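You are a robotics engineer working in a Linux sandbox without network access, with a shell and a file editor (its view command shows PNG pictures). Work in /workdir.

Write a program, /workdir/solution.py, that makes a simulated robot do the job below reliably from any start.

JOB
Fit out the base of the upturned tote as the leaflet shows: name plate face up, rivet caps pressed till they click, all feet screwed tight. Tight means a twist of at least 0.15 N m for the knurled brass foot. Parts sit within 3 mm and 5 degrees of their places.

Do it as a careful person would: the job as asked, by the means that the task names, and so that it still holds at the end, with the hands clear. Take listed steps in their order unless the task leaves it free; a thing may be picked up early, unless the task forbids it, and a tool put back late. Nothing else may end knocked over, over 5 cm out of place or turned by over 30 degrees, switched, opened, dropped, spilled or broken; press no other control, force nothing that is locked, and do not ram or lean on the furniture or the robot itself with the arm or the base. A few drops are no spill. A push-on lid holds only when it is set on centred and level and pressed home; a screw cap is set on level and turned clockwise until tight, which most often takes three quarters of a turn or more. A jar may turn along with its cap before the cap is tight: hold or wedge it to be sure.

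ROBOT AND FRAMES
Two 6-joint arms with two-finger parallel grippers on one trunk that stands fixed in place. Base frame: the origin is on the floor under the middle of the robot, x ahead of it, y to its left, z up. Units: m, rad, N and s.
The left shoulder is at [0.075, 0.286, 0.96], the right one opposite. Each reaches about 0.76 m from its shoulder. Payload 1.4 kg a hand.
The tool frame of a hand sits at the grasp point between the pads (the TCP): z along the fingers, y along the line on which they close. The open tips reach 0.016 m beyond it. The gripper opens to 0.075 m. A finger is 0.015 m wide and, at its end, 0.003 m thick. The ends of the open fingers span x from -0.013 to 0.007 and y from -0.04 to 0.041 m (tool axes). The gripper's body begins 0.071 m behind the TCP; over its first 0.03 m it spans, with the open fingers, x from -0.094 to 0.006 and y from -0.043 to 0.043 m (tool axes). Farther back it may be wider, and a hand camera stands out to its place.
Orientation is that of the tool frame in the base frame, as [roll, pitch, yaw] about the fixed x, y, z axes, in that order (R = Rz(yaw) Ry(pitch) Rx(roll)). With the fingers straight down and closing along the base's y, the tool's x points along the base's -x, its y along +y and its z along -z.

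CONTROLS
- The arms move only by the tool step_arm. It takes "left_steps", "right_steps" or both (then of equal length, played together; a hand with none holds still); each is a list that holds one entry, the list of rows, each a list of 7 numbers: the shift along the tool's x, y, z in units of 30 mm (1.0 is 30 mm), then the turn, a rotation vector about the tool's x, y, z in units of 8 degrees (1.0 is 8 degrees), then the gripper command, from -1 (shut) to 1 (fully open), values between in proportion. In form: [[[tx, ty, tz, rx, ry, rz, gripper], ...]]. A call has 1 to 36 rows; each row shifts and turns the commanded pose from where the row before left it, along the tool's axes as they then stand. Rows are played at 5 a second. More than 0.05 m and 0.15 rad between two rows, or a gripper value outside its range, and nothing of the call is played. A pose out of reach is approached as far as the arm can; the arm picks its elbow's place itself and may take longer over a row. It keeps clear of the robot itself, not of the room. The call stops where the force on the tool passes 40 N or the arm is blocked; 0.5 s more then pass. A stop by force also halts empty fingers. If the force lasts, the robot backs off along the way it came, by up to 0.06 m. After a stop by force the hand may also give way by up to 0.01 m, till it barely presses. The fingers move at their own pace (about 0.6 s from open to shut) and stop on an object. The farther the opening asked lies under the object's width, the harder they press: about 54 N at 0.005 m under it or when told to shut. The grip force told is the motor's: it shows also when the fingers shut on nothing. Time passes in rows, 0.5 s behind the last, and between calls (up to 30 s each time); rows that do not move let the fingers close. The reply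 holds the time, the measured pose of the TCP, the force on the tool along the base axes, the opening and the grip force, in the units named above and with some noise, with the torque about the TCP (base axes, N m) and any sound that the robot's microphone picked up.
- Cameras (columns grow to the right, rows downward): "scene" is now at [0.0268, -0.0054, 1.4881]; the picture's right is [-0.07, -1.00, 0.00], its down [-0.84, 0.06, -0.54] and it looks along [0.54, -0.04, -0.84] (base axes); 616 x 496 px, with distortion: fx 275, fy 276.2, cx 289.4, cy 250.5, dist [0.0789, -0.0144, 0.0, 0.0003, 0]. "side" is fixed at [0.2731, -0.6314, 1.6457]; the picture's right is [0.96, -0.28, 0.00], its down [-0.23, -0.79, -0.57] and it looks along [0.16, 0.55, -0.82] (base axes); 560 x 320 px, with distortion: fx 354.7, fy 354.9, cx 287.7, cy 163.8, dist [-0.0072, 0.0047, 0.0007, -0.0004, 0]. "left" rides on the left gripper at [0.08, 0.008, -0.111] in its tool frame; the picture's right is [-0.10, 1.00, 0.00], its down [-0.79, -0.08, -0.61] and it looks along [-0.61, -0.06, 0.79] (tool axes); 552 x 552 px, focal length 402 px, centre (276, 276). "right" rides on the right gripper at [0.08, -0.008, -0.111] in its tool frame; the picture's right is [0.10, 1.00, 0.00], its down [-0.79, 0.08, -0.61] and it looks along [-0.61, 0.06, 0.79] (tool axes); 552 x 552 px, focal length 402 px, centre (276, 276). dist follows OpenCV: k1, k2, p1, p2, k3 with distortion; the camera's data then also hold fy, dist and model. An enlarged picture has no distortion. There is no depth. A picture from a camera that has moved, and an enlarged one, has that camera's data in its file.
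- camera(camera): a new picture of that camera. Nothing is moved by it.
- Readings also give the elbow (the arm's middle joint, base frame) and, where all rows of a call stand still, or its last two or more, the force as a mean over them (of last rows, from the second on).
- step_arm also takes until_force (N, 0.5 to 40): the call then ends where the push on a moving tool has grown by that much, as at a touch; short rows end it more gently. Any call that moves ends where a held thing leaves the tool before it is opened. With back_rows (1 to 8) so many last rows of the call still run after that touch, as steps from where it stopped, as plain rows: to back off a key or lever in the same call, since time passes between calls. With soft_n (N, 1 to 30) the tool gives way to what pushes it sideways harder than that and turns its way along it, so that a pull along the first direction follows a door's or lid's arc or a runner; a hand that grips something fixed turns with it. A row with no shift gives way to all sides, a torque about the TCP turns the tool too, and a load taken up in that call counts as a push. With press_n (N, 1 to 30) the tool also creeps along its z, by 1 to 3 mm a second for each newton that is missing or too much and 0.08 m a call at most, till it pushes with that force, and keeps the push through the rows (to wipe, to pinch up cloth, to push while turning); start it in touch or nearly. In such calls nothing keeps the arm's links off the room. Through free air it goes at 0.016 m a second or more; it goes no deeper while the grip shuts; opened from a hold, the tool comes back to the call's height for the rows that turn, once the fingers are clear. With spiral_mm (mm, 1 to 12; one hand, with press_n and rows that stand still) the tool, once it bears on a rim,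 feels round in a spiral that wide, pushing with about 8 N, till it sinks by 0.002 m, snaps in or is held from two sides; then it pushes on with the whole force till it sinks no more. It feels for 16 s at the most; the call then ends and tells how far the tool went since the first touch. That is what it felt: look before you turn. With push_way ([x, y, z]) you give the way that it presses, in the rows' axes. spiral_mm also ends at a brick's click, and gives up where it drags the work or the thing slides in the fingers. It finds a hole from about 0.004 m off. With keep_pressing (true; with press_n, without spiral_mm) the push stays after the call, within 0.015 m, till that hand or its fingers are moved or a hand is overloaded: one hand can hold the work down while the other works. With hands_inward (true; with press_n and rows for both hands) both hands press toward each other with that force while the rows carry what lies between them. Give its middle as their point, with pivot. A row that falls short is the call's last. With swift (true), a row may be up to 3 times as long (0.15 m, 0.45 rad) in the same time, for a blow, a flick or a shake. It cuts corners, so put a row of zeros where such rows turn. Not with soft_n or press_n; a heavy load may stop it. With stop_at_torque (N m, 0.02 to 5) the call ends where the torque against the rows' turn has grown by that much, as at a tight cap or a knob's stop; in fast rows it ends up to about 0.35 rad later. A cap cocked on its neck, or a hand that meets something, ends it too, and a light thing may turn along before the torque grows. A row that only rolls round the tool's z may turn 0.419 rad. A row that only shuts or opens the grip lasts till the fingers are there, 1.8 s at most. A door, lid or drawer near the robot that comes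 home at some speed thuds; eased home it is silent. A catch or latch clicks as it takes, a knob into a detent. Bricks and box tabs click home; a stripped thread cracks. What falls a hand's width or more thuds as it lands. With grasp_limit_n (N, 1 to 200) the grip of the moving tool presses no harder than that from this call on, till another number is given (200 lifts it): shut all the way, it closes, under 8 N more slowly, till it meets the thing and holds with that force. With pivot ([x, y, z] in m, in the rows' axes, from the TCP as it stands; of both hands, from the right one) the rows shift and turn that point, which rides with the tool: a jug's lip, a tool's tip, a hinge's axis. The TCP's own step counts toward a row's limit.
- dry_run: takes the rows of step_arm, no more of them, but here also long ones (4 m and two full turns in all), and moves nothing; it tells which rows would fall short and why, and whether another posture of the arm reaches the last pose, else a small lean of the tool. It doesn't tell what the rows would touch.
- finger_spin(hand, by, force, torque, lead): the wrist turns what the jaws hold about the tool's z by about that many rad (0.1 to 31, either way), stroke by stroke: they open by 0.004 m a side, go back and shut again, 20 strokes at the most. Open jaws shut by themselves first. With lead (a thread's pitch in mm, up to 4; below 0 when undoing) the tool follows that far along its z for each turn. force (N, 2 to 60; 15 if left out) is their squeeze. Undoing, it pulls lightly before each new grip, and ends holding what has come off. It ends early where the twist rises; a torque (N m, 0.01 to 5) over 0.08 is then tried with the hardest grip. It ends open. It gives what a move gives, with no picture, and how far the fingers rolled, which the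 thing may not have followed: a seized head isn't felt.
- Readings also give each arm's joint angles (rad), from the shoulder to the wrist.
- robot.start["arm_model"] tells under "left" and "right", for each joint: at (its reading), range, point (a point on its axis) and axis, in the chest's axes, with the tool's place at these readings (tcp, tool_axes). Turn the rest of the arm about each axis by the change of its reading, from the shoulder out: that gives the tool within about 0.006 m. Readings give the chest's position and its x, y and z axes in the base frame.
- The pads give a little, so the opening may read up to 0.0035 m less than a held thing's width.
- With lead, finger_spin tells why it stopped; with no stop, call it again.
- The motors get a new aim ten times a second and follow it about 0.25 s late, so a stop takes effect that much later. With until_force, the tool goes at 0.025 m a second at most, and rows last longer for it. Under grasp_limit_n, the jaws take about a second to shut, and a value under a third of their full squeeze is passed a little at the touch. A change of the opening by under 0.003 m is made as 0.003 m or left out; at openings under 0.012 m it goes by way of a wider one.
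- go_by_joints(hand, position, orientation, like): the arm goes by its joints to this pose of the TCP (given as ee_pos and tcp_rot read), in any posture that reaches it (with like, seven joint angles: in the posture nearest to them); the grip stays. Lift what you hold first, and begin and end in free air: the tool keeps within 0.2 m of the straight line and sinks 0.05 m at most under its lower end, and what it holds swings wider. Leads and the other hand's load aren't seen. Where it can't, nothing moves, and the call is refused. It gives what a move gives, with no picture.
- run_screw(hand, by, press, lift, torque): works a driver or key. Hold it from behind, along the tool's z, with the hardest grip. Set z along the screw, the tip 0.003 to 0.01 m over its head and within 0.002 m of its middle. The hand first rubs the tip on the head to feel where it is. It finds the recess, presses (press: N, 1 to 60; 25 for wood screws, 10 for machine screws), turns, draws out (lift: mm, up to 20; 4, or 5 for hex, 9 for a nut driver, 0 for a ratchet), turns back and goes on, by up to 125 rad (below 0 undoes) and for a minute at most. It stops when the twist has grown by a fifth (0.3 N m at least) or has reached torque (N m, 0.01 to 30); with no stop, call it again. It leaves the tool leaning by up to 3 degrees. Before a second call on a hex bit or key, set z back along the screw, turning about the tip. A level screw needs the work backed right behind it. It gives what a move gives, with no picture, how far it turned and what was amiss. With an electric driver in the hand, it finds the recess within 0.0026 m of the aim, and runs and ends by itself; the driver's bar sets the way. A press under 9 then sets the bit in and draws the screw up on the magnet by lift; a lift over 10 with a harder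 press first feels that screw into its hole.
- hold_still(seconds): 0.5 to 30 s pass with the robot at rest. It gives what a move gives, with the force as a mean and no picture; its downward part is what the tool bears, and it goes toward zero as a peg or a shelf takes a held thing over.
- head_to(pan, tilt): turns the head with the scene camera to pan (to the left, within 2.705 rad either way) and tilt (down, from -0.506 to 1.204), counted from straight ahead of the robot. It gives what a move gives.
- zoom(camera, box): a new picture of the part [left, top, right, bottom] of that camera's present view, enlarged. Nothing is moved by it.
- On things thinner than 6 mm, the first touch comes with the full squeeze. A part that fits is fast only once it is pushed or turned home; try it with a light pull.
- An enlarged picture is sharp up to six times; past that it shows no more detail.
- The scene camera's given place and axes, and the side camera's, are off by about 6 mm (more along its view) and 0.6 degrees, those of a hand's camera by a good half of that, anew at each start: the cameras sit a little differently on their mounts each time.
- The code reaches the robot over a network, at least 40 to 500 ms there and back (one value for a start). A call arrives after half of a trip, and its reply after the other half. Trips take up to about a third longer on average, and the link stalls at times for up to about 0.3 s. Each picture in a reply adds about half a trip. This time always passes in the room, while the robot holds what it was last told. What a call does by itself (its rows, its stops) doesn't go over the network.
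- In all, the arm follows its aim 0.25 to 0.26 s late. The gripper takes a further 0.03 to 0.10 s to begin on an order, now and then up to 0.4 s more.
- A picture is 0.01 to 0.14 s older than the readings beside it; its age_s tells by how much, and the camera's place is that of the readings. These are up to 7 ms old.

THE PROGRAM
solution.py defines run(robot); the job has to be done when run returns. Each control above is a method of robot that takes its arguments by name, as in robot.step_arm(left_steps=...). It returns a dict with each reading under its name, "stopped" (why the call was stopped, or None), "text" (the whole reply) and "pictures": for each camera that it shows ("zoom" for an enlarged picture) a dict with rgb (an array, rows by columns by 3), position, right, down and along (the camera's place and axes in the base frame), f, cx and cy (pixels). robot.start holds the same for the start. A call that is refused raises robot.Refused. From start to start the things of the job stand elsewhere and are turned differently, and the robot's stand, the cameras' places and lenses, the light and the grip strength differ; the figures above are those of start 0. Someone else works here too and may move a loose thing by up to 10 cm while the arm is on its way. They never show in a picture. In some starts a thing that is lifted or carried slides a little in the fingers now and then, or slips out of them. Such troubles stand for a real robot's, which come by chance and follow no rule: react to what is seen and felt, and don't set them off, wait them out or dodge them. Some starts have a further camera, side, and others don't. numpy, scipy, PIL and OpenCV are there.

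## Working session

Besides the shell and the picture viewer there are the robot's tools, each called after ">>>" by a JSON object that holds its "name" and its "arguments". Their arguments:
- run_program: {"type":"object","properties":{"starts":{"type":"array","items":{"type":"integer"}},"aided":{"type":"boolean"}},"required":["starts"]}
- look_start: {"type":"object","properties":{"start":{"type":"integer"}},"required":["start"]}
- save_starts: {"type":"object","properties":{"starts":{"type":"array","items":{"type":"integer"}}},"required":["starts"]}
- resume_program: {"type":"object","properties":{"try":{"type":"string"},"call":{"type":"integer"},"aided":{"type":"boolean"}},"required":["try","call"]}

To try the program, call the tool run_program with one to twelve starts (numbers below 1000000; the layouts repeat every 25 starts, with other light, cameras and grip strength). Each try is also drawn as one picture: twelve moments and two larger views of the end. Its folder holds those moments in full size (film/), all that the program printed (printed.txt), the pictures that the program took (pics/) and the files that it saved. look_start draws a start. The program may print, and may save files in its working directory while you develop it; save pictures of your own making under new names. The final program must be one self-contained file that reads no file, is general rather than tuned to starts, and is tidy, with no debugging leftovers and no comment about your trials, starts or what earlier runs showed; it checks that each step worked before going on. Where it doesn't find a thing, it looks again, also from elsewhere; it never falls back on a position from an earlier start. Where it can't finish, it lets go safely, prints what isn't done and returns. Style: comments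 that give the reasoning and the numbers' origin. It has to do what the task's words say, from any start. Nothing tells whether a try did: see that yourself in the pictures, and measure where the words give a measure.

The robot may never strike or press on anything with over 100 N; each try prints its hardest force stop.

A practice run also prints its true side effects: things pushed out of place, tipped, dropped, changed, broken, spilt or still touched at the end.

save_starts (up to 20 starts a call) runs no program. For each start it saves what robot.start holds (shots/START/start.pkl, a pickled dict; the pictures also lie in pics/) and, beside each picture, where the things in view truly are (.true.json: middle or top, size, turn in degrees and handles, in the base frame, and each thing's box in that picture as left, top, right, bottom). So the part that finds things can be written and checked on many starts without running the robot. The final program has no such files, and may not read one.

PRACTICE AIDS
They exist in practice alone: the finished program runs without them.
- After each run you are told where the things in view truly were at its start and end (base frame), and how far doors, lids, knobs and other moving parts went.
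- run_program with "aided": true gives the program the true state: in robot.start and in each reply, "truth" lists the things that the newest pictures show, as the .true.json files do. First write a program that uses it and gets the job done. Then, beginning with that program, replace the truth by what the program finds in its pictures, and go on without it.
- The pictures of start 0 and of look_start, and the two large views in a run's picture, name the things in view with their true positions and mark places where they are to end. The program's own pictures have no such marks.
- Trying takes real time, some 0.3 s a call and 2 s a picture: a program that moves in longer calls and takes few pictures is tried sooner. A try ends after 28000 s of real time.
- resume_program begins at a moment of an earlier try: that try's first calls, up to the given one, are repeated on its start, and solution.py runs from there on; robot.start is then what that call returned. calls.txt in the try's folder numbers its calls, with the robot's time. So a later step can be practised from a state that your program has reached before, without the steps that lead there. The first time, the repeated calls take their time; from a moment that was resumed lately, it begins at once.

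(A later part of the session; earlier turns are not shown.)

View /workdir/tmp/o.png

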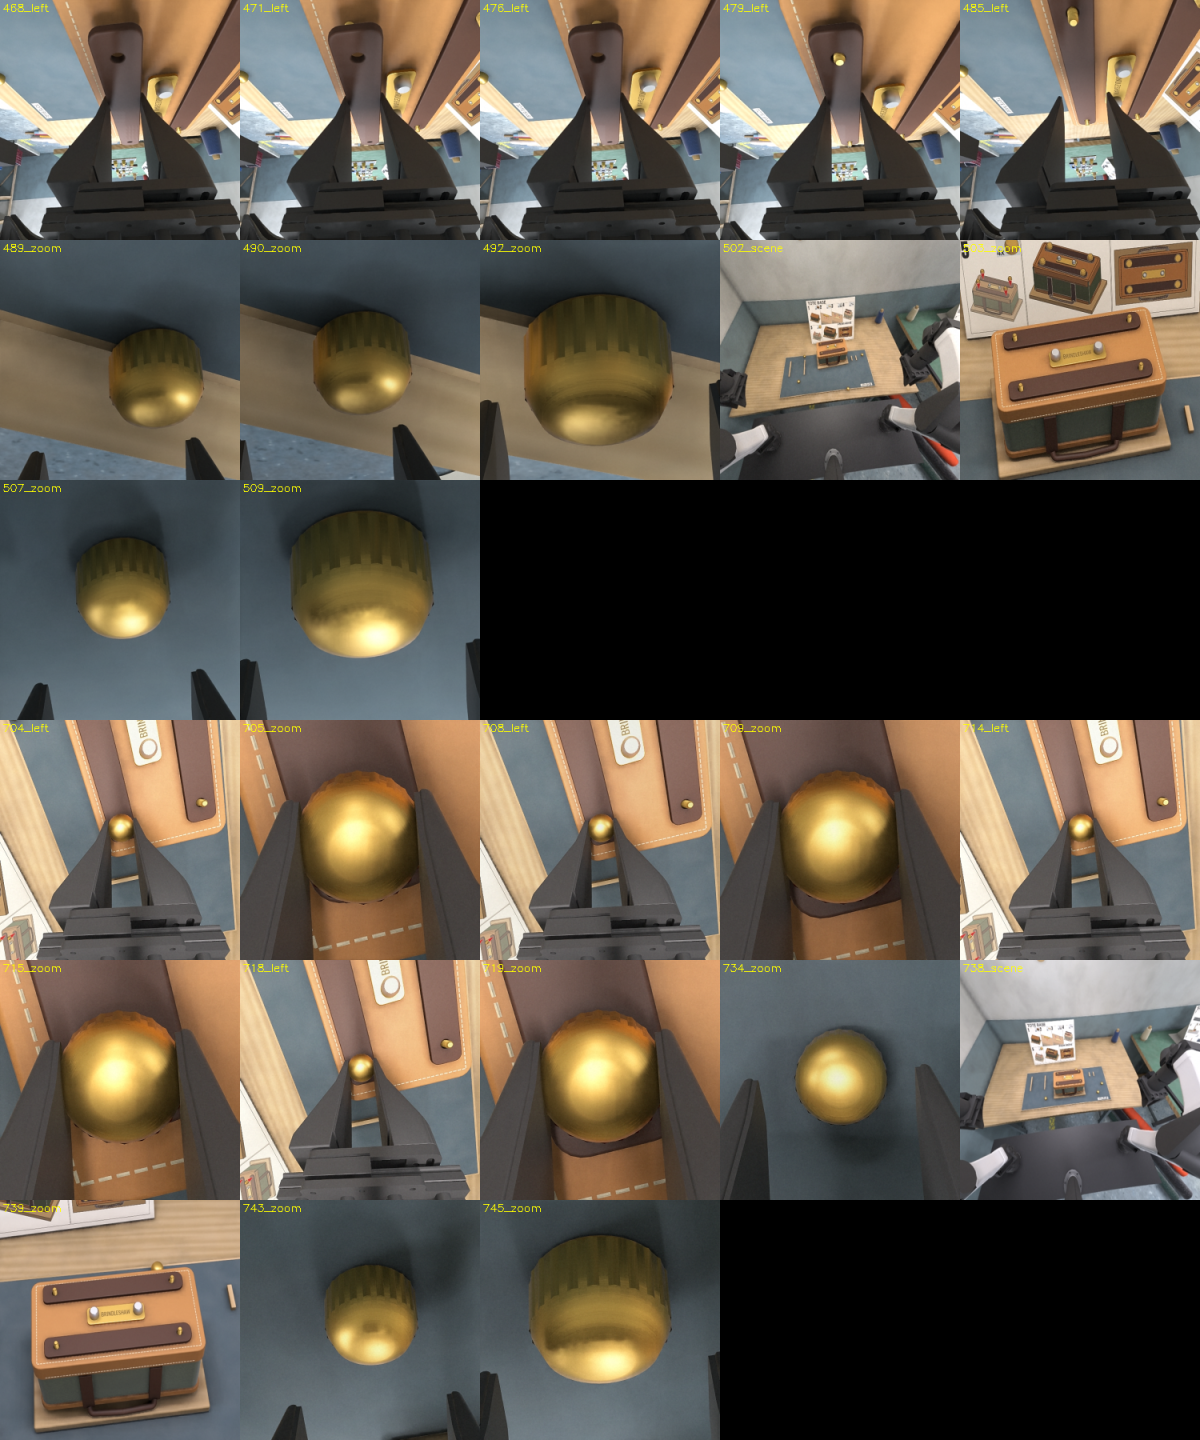

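>>> {"name": "run_program", "arguments": {"starts": [962502,5000,7301,41205,88807,250008]}}

```text
start 962502: the program ran to its end; ended at 2018 s after 1064 calls; force stops 0; side effects: none; picture: runs/067_start962502/film.png
truly, at the start (base frame, m): upturned tote bag middle [0.495, -0.07, 0.818], turned -90.0 degrees; leather runner middle [0.487, 0.205, 0.759], turned -90.0 degrees; leather runner middle [0.553, 0.205, 0.759], turned -90.0 degrees; brass name plate middle [0.55, -0.295, 0.758], turned -90.0 degrees; rivet cap middle [0.617, -0.237, 0.754], turned 95.0 degrees; rivet cap middle [0.484, -0.37, 0.754], turned -94.0 degrees; knurled brass foot middle [0.647, -0.082, 0.748], turned -162.0 degrees; knurled brass foot middle [0.351, 0.236, 0.757], turned -50.0 degrees; knurled brass foot middle [0.368, -0.228, 0.757], turned -77.0 degrees; knurled brass foot middle [0.364, -0.366, 0.757], turned 62.0 degrees
truly, at the end (base frame, m): upturned tote bag middle [0.457, -0.068, 0.818], turned -90.0 degrees; leather runner middle [0.494, -0.067, 0.876], turned -90.0 degrees; leather runner middle [0.421, -0.068, 0.876], turned -90.0 degrees; brass name plate middle [0.457, -0.068, 0.875], turned -90.0 degrees; rivet cap middle [0.457, -0.099, 0.883], turned -171.0 degrees; rivet cap middle [0.457, -0.037, 0.883], turned -60.0 degrees; knurled brass foot middle [0.42, 0.017, 0.887], turned 20.0 degrees; knurled brass foot middle [0.494, 0.017, 0.887], turned 42.0 degrees; knurled brass foot middle [0.494, -0.153, 0.887], turned 127.0 degrees; knurled brass foot middle [0.42, -0.153, 0.887], turned 155.0 degrees
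Fitting a plate: the plate cannot be brought on as it is held.
Fitted a plate.
Fitted a cap.
Fitted a cap.
Fitted a runner.
Fitted a runner.
Fitted a foot.
Fitted a foot.
Fitting a foot: the foot is not where it was.
Fitted a foot.
Fitted a foot.
All parts are fitted.

start 5000: the program ran to its end; ended at 2662 s after 1382 calls; force stops 0; side effects: none; picture: runs/067_start5000/film.png
truly, at the start (base frame, m): upturned tote bag middle [0.546, -0.061, 0.818], turned 11.0 degrees; leather runner middle [0.5, 0.167, 0.759], turned -93.0 degrees; leather runner middle [0.566, 0.164, 0.759], turned -93.0 degrees; brass name plate middle [0.539, -0.335, 0.758], turned -93.0 degrees; rivet cap middle [0.503, -0.25, 0.754], turned -39.0 degrees; rivet cap middle [0.497, -0.442, 0.754], turned 101.0 degrees; knurled brass foot middle [0.303, 0.128, 0.748], turned -172.0 degrees; knurled brass foot middle [0.333, -0.077, 0.757], turned 146.0 degrees; knurled brass foot middle [0.313, -0.142, 0.752], turned -161.0 degrees; knurled brass foot middle [0.475, -0.211, 0.757], turned 61.0 degrees; tote job board middle [0.476, -0.087, 0.748], turned -93.0 degrees
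truly, at the end (base frame, m): upturned tote bag middle [0.508, -0.062, 0.818], turned -2.0 degrees; leather runner middle [0.507, -0.099, 0.876], turned -2.0 degrees; leather runner middle [0.509, -0.025, 0.876], turned -2.0 degrees; brass name plate middle [0.508, -0.062, 0.875], turned 177.0 degrees; rivet cap middle [0.539, -0.063, 0.883], turned 28.0 degrees; rivet cap middle [0.477, -0.06, 0.883], turned -4.0 degrees; knurled brass foot middle [0.421, -0.095, 0.887], turned 54.0 degrees; knurled brass foot middle [0.425, -0.021, 0.887], turned 168.0 degrees; knurled brass foot middle [0.594, -0.028, 0.887], turned -164.0 degrees; knurled brass foot middle [0.591, -0.102, 0.887], turned 81.0 degrees
Fitted a plate.
Fitted a cap.
Fitted a cap.
Fitting a runner: the runner cannot be brought on as it is held.
Fitted a runner.
Fitted a runner.
Fitting a foot: a move was stopped: stopped in row 4 (right hand): the held thing left the tool; the commanded pose is now the measured one.
Fitted a foot.
Fitted a foot.
Fitted a foot.
Fitting a foot: the way was cut short: stopped in row 6 (right hand): the held thing left the tool; the commanded pose is now the measured one.
Fitted a foot.
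All parts are fitted.

start 7301: the program ran to its end; ended at 2084 s after 1058 calls; force stops 0; side effects: none; picture: runs/067_start7301/film.png
truly, at the start (base frame, m): upturned tote bag middle [0.47, -0.085, 0.818], turned -92.0 degrees; leather runner middle [0.473, 0.19, 0.759], turned -92.0 degrees; leather runner middle [0.539, 0.188, 0.759], turned -92.0 degrees; brass name plate middle [0.515, -0.312, 0.758], turned -92.0 degrees; rivet cap middle [0.475, -0.408, 0.754], turned -85.0 degrees; knurled brass foot middle [0.367, 0.242, 0.757], turned 178.0 degrees; knurled brass foot middle [0.597, 0.247, 0.757], turned 71.0 degrees; knurled brass foot middle [0.585, -0.091, 0.757], turned -144.0 degrees; knurled brass foot middle [0.418, -0.277, 0.757], turned 162.0 degrees
truly, at the end (base frame, m): upturned tote bag middle [0.431, -0.086, 0.818], turned -93.0 degrees; leather runner middle [0.394, -0.083, 0.876], turned -93.0 degrees; leather runner middle [0.469, -0.088, 0.876], turned -93.0 degrees; brass name plate middle [0.431, -0.085, 0.875], turned -93.0 degrees; rivet cap middle [0.43, -0.117, 0.883], turned 114.0 degrees; rivet cap middle [0.433, -0.055, 0.883], turned -37.0 degrees; knurled brass foot middle [0.473, -0.003, 0.887], turned -137.0 degrees; knurled brass foot middle [0.39, -0.168, 0.887], turned 53.0 degrees; knurled brass foot middle [0.464, -0.172, 0.887], turned 78.0 degrees; knurled brass foot middle [0.399, 0.001, 0.887], turned -32.0 degrees
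Fitted a plate.
Fitted a cap.
Fitted a cap.
Fitted a runner.
Fitted a runner.
Fitted a foot.
Fitted a foot.
Fitted a foot.
Fitted a foot.
All parts are fitted.

start 41205: the program ran to its end; ended at 2365 s after 1211 calls; force stops 0; side effects: none; picture: runs/067_start41205/film.png
truly, at the start (base frame, m): upturned tote bag middle [0.404, -0.174, 0.818], turned 178.0 degrees; leather runner middle [0.407, 0.173, 0.759], turned -91.0 degrees; leather runner middle [0.473, 0.171, 0.759], turned -91.0 degrees; brass name plate middle [0.458, -0.329, 0.758], turned -91.0 degrees; rivet cap middle [0.315, -0.414, 0.754], turned -35.0 degrees; rivet cap middle [0.464, -0.429, 0.754], turned 8.0 degrees; knurled brass foot middle [0.304, 0.047, 0.757], turned 173.0 degrees; knurled brass foot middle [0.553, 0.015, 0.752], turned 167.0 degrees; knurled brass foot middle [0.24, -0.129, 0.757], turned 177.0 degrees; knurled brass foot middle [0.271, -0.287, 0.757], turned -133.0 degrees; tote job board middle [0.389, -0.082, 0.748], turned -91.0 degrees
truly, at the end (base frame, m): upturned tote bag middle [0.379, -0.199, 0.818], turned -169.0 degrees; leather runner middle [0.372, -0.163, 0.876], turned -169.0 degrees; leather runner middle [0.385, -0.235, 0.876], turned -168.0 degrees; brass name plate middle [0.379, -0.199, 0.875], turned -169.0 degrees; rivet cap middle [0.409, -0.193, 0.883], turned 158.0 degrees; rivet cap middle [0.348, -0.205, 0.883], turned -158.0 degrees; knurled brass foot middle [0.455, -0.146, 0.887], turned 105.0 degrees; knurled brass foot middle [0.302, -0.252, 0.887], turned 65.0 degrees; knurled brass foot middle [0.288, -0.179, 0.887], turned 17.0 degrees; knurled brass foot middle [0.469, -0.218, 0.887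], turned -91.0 degrees
Fitting a plate: the way was cut short: stopped in row 9 (right hand): the held thing left the tool; the commanded pose is now the measured one.
Fitted a plate.
Fitted a cap.
Fitted a cap.
Fitted a runner.
Fitted a runner.
Fitted a foot.
Fitted a foot.
Fitted a foot.
Fitted a foot.
All parts are fitted.

start 88807: the program ran to its end; ended at 1766 s after 1008 calls; force stops 0; side effects: none; picture: runs/067_start88807/film.png
truly, at the start (base frame, m): upturned tote bag middle [0.431, -0.071, 0.818], turned -169.0 degrees; leather runner middle [0.406, 0.237, 0.759], turned -94.0 degrees; leather runner middle [0.472, 0.233, 0.759], turned -94.0 degrees; brass name plate middle [0.434, -0.266, 0.758], turned -94.0 degrees; rivet cap middle [0.4, -0.202, 0.754], turned -107.0 degrees; rivet cap middle [0.378, -0.265, 0.754], turned 1.0 degrees; knurled brass foot middle [0.534, 0.239, 0.757], turned -89.0 degrees; knurled brass foot middle [0.246, 0.026, 0.757], turned -91.0 degrees; knurled brass foot middle [0.485, -0.334, 0.757], turned 18.0 degrees; knurled brass foot middle [0.342, -0.246, 0.757], turned 112.0 degrees; tote job board middle [0.377, -0.016, 0.748], turned -94.0 degrees
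truly, at the end (base frame, m): upturned tote bag middle [0.431, -0.071, 0.818], turned -169.0 degrees; leather runner middle [0.424, -0.035, 0.876], turned 11.0 degrees; leather runner middle [0.437, -0.108, 0.876], turned 11.0 degrees; brass name plate middle [0.431, -0.071, 0.875], turned -169.0 degrees; rivet cap middle [0.4, -0.077, 0.883], turned 2.0 degrees; rivet cap middle [0.461, -0.065, 0.883], turned -179.0 degrees; knurled brass foot middle [0.354, -0.124, 0.887], turned -86.0 degrees; knurled brass foot middle [0.507, -0.019, 0.887], turned -164.0 degrees; knurled brass foot middle [0.34, -0.051, 0.887], turned 55.0 degrees; knurled brass foot middle [0.521, -0.092, 0.887], turned 150.0 degrees
Fitted a plate.
Fitted a cap.
Fitted a cap.
Fitted a runner.
Fitted a runner.
Fitted a foot.
Fitted a foot.
Fitted a foot.
Fitted a foot.
All parts are fitted.

start 250008: the program ran to its end; ended at 2445 s after 1186 calls; force stops 0; side effects: none; picture: runs/067_start250008/film.png
truly, at the start (base frame, m): upturned tote bag middle [0.556, -0.138, 0.818], turned -32.0 degrees; leather runner middle [0.495, 0.143, 0.759], turned -90.0 degrees; leather runner middle [0.561, 0.143, 0.759], turned -90.0 degrees; brass name plate middle [0.556, -0.357, 0.758], turned -90.0 degrees; rivet cap middle [0.361, -0.446, 0.754], turned -35.0 degrees; rivet cap middle [0.483, -0.421, 0.754], turned -152.0 degrees; knurled brass foot middle [0.383, 0.217, 0.757], turned -112.0 degrees; knurled brass foot middle [0.361, 0.099, 0.757], turned 2.0 degrees; knurled brass foot middle [0.615, -0.399, 0.757], turned 111.0 degrees; knurled brass foot middle [0.38, -0.396, 0.757], turned 153.0 degrees
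truly, at the end (base frame, m): upturned tote bag middle [0.519, -0.144, 0.818], turned -47.0 degrees; leather runner middle [0.493, -0.17, 0.876], turned -47.0 degrees; leather runner middle [0.546, -0.119, 0.876], turned -47.0 degrees; brass name plate middle [0.519, -0.144, 0.875], turned 133.0 degrees; rivet cap middle [0.498, -0.122, 0.883], turned -132.0 degrees; rivet cap middle [0.54, -0.167, 0.883], turned -20.0 degrees; knurled brass foot middle [0.434, -0.107, 0.887], turned -80.0 degrees; knurled brass foot middle [0.604, -0.181, 0.887], turned 14.0 degrees; knurled brass foot middle [0.488, -0.057, 0.887], turned 119.0 degrees; knurled brass foot middle [0.55, -0.232, 0.887], turned 51.0 degrees
Fitted a plate.
Fitted a cap.
Fitted a cap.
Fitting a runner: a move was stopped: stopped in row 3 (left hand): the held thing left the tool; the commanded pose is now the measured one.
Fitted a runner.
Fitted a runner.
Fitted a foot.
Fitted a foot.
Fitted a foot.
Fitted a foot.
All parts are fitted.
```

```bash
cd /workdir; cmp solution.py final_v4.py && cmp solution.py runs/067_start5000/solution.py && echo "solution.py is the tested file"
grep -nE "^(import|from) " solution.py | tr '\n' ';'; echo; grep -nciE "open\(|pickle|truth|imwrite|\.note\(|start [0-9]|layout|debug" solution.py; sed -n 1,22p solution.py
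cat > tmp/chk.py <<'E'
import numpy as np
D={63:((.564,-.044,79),(.527,-.048,94),[(.491,-.052,-86),(.564,-.047,-86)],(.527,-.049,-86),[(.529,-.079),(.525,-.017)],[(.484,.034),(.558,.039),(.57,-.131),(.496,-.136)]),
766879:((.452,-.117,-91),(.418,-.12,-92),[(.455,-.122,-92),(.381,-.119,-92)],(.418,-.12,-92),[(.417,-.151),(.419,-.089)],[(.452,-.207),(.378,-.204),(.458,-.037),(.384,-.034)]),
33837:((.534,-.064,-171),(.51,-.092,-173),[(.515,-.129,-173),(.505,-.055,7)],(.51,-.091,-173),[(.479,-.095),(.54,-.088)],[(.421,-.065),(.43,-.138),(.59,-.045),(.598,-.118)]),
310328:((.495,-.02,-90),(.456,-.021,-90),[(.494,-.02,-90),(.42,-.022,-90)],(.457,-.02,-90),[(.457,-.052),(.456,.01)],[(.419,.064),(.493,.065),(.494,-.105),(.42,-.106)]),
962502:((.495,-.07,-90),(.457,-.068,-90),[(.494,-.067,-90),(.421,-.068,-90)],(.457,-.068,-90),[(.457,-.099),(.457,-.037)],[(.42,.017),(.494,.017),(.494,-.153),(.42,-.153)]),
5000:((.546,-.061,11),(.508,-.062,-2),[(.507,-.099,-2),(.509,-.025,-2)],(.508,-.062,177),[(.539,-.063),(.477,-.06)],[(.421,-.095),(.425,-.021),(.594,-.028),(.591,-.102)]),
7301:((.47,-.085,-92),(.431,-.086,-93),[(.394,-.083,-93),(.469,-.088,-93)],(.431,-.085,-93),[(.43,-.117),(.433,-.055)],[(.473,-.003),(.39,-.168),(.464,-.172),(.399,.001)]),
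41205:((.404,-.174,178),(.379,-.199,-169),[(.372,-.163,-169),(.385,-.235,-168)],(.379,-.199,-169),[(.409,-.193),(.348,-.205)],[(.455,-.146),(.302,-.252),(.288,-.179),(.469,-.218)]),
88807:((.431,-.071,-169),(.431,-.071,-169),[(.424,-.035,11),(.437,-.108,11)],(.431,-.071,-169),[(.4,-.077),(.461,-.065)],[(.354,-.124),(.507,-.019),(.34,-.051),(.521,-.092)]),
250008:((.556,-.138,-32),(.519,-.144,-47),[(.493,-.17,-47),(.546,-.119,-47)],(.519,-.144,133),[(.498,-.122),(.54,-.167)],[(.434,-.107),(.604,-.181),(.488,-.057),(.55,-.232)])}
for n,(a,t,R,P,C,F) in D.items():
    c,s=np.cos(np.radians(t[2])),np.sin(np.radians(t[2]))
    off=lambda p,w:1000*np.hypot(*(np.abs(np.array([[c,s],[-s,c]])@(np.array(p[:2])-t[:2]))-w))
    worst=max([off(p,(0,.037)) for p in R]+[off(P,(0,0))]+[off(p,(.031,0)) for p in C]+[off(p,(.085,.037)) for p in F])
    print(n,'worst part %.1f mm'%worst,max(abs((p[2]-t[2]+90)%180-90) for p in R+[P]),'deg | tote %.0f mm'%(1000*np.hypot(a[0]-t[0],a[1]-t[1])),abs((t[2]-a[2]+180)%360-180),'deg')
import cv2,glob,os
ims=[]
for n in D:
    d=glob.glob(f'runs/06[67]_start{n}')[0]; fs=sorted(glob.glob(d+'/pics/*_left.png')+glob.glob(d+'/pics/*_right.png'),key=lambda f:int(os.path.basename(f).split('_')[0]))
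    def brass(f):
        h=cv2.cvtColor(cv2.imread(f),cv2.COLOR_BGR2HSV); return ((h[...,0]>=20)&(h[...,0]<=32)&(h[...,1]>110)).sum()
    im=cv2.resize(cv2.imread(max(fs[-60:],key=brass))[:400],(414,300),interpolation=cv2.INTER_AREA) if fs else np.zeros((300,414,3),np.uint8)
    cv2.putText(im,str(n),(4,292),0,0.6,(0,255,255),2); ims.append(im)
ims+= [np.zeros_like(ims[0])]*2
cv2.imwrite('tmp/o.png',np.vstack([np.hstack(ims[i:i+4]) for i in (0,4,8)]))
E
python3 tmp/chk.py; grep -c "left the tool" runs/06[67]_start*/printed.txt
```

```text
solution.py is the tested file
10:import functools;11:import itertools;13:import cv2;14:import numpy as np;15:from scipy.optimize import least_squares;16:from scipy.spatial.transform import Rotation;
0
"""Fits out the base of the upturned tote: name plate, two rivet caps, two leather runners and four brass feet.

The arms are several millimetres and degrees off, which is more than the parts' play. So each arm is first calibrated on
the mat's edges and the tote's seam, and all close work is done by sight: the hand's camera measures the held part and its
pins in one picture, which cancels what is left of the arm's error. Every step is checked by sight, touch or sound. After
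a trouble the hand is cleared, the bench is looked at anew and the step is planned again.

Poses are 4x4 matrices in the base frame unless said otherwise. Costs have no unit; an easy grip costs about nothing.
"""
import functools
import itertools

import cv2
import numpy as np
from scipy.optimize import least_squares
from scipy.spatial.transform import Rotation

HANDS = ("left", "right")
UP = np.array([0.0, 0.0, 1.0])
rad = np.radians


63 worst part 1.7 mm 0 deg | tote 37 mm 15 deg
766879 worst part 0.8 mm 0 deg | tote 34 mm 1 deg
33837 worst part 1.1 mm 0 deg | tote 37 mm 2 deg
310328 worst part 1.4 mm 0 deg | tote 39 mm 0 deg
962502 worst part 1.0 mm 0 deg | tote 38 mm 0 deg
5000 worst part 1.3 mm 1 deg | tote 38 mm 13 deg
7301 worst part 1.1 mm 0 deg | tote 39 mm 1 deg
41205 worst part 1.2 mm 1 deg | tote 35 mm 13 deg
88807 worst part 1.3 mm 0 deg | tote 0 mm 0 deg
250008 worst part 1.3 mm 0 deg | tote 37 mm 15 deg
runs/066_start310328/printed.txt:0
runs/066_start33837/printed.txt:1
runs/066_start63/printed.txt:2
runs/066_start766879/printed.txt:0
runs/067_start250008/printed.txt:1
runs/067_start41205/printed.txt:1
runs/067_start5000/printed.txt:2
runs/067_start7301/printed.txt:0
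runs/067_start88807/printed.txt:0
runs/067_start962502/printed.txt:0
```

View /workdir/tmp/o.png

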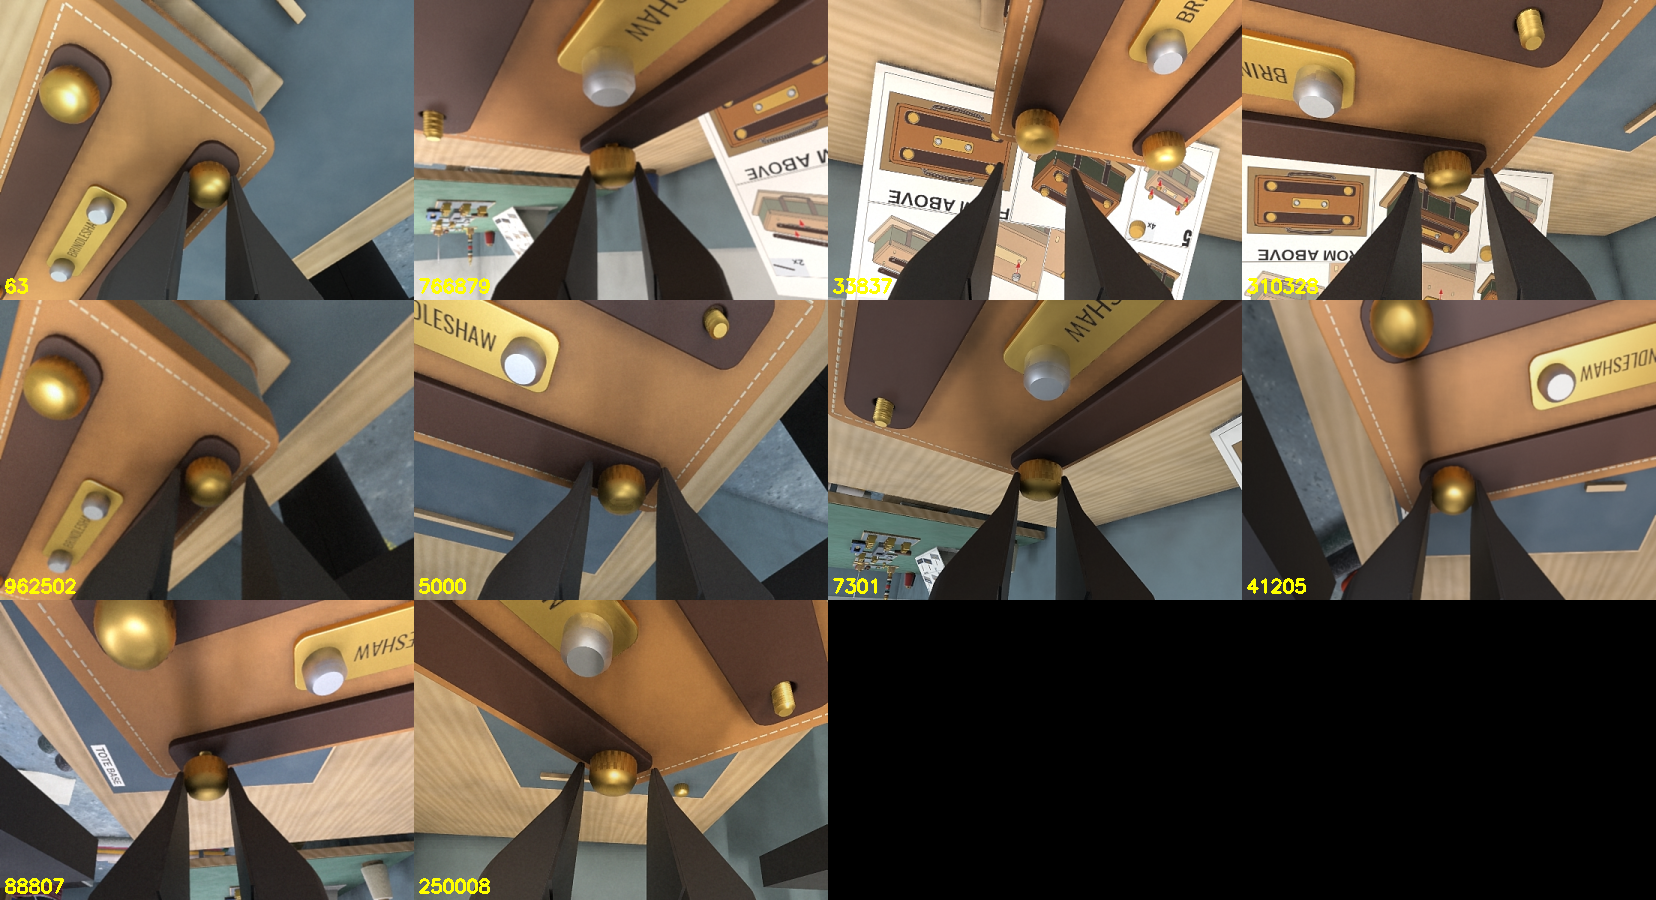

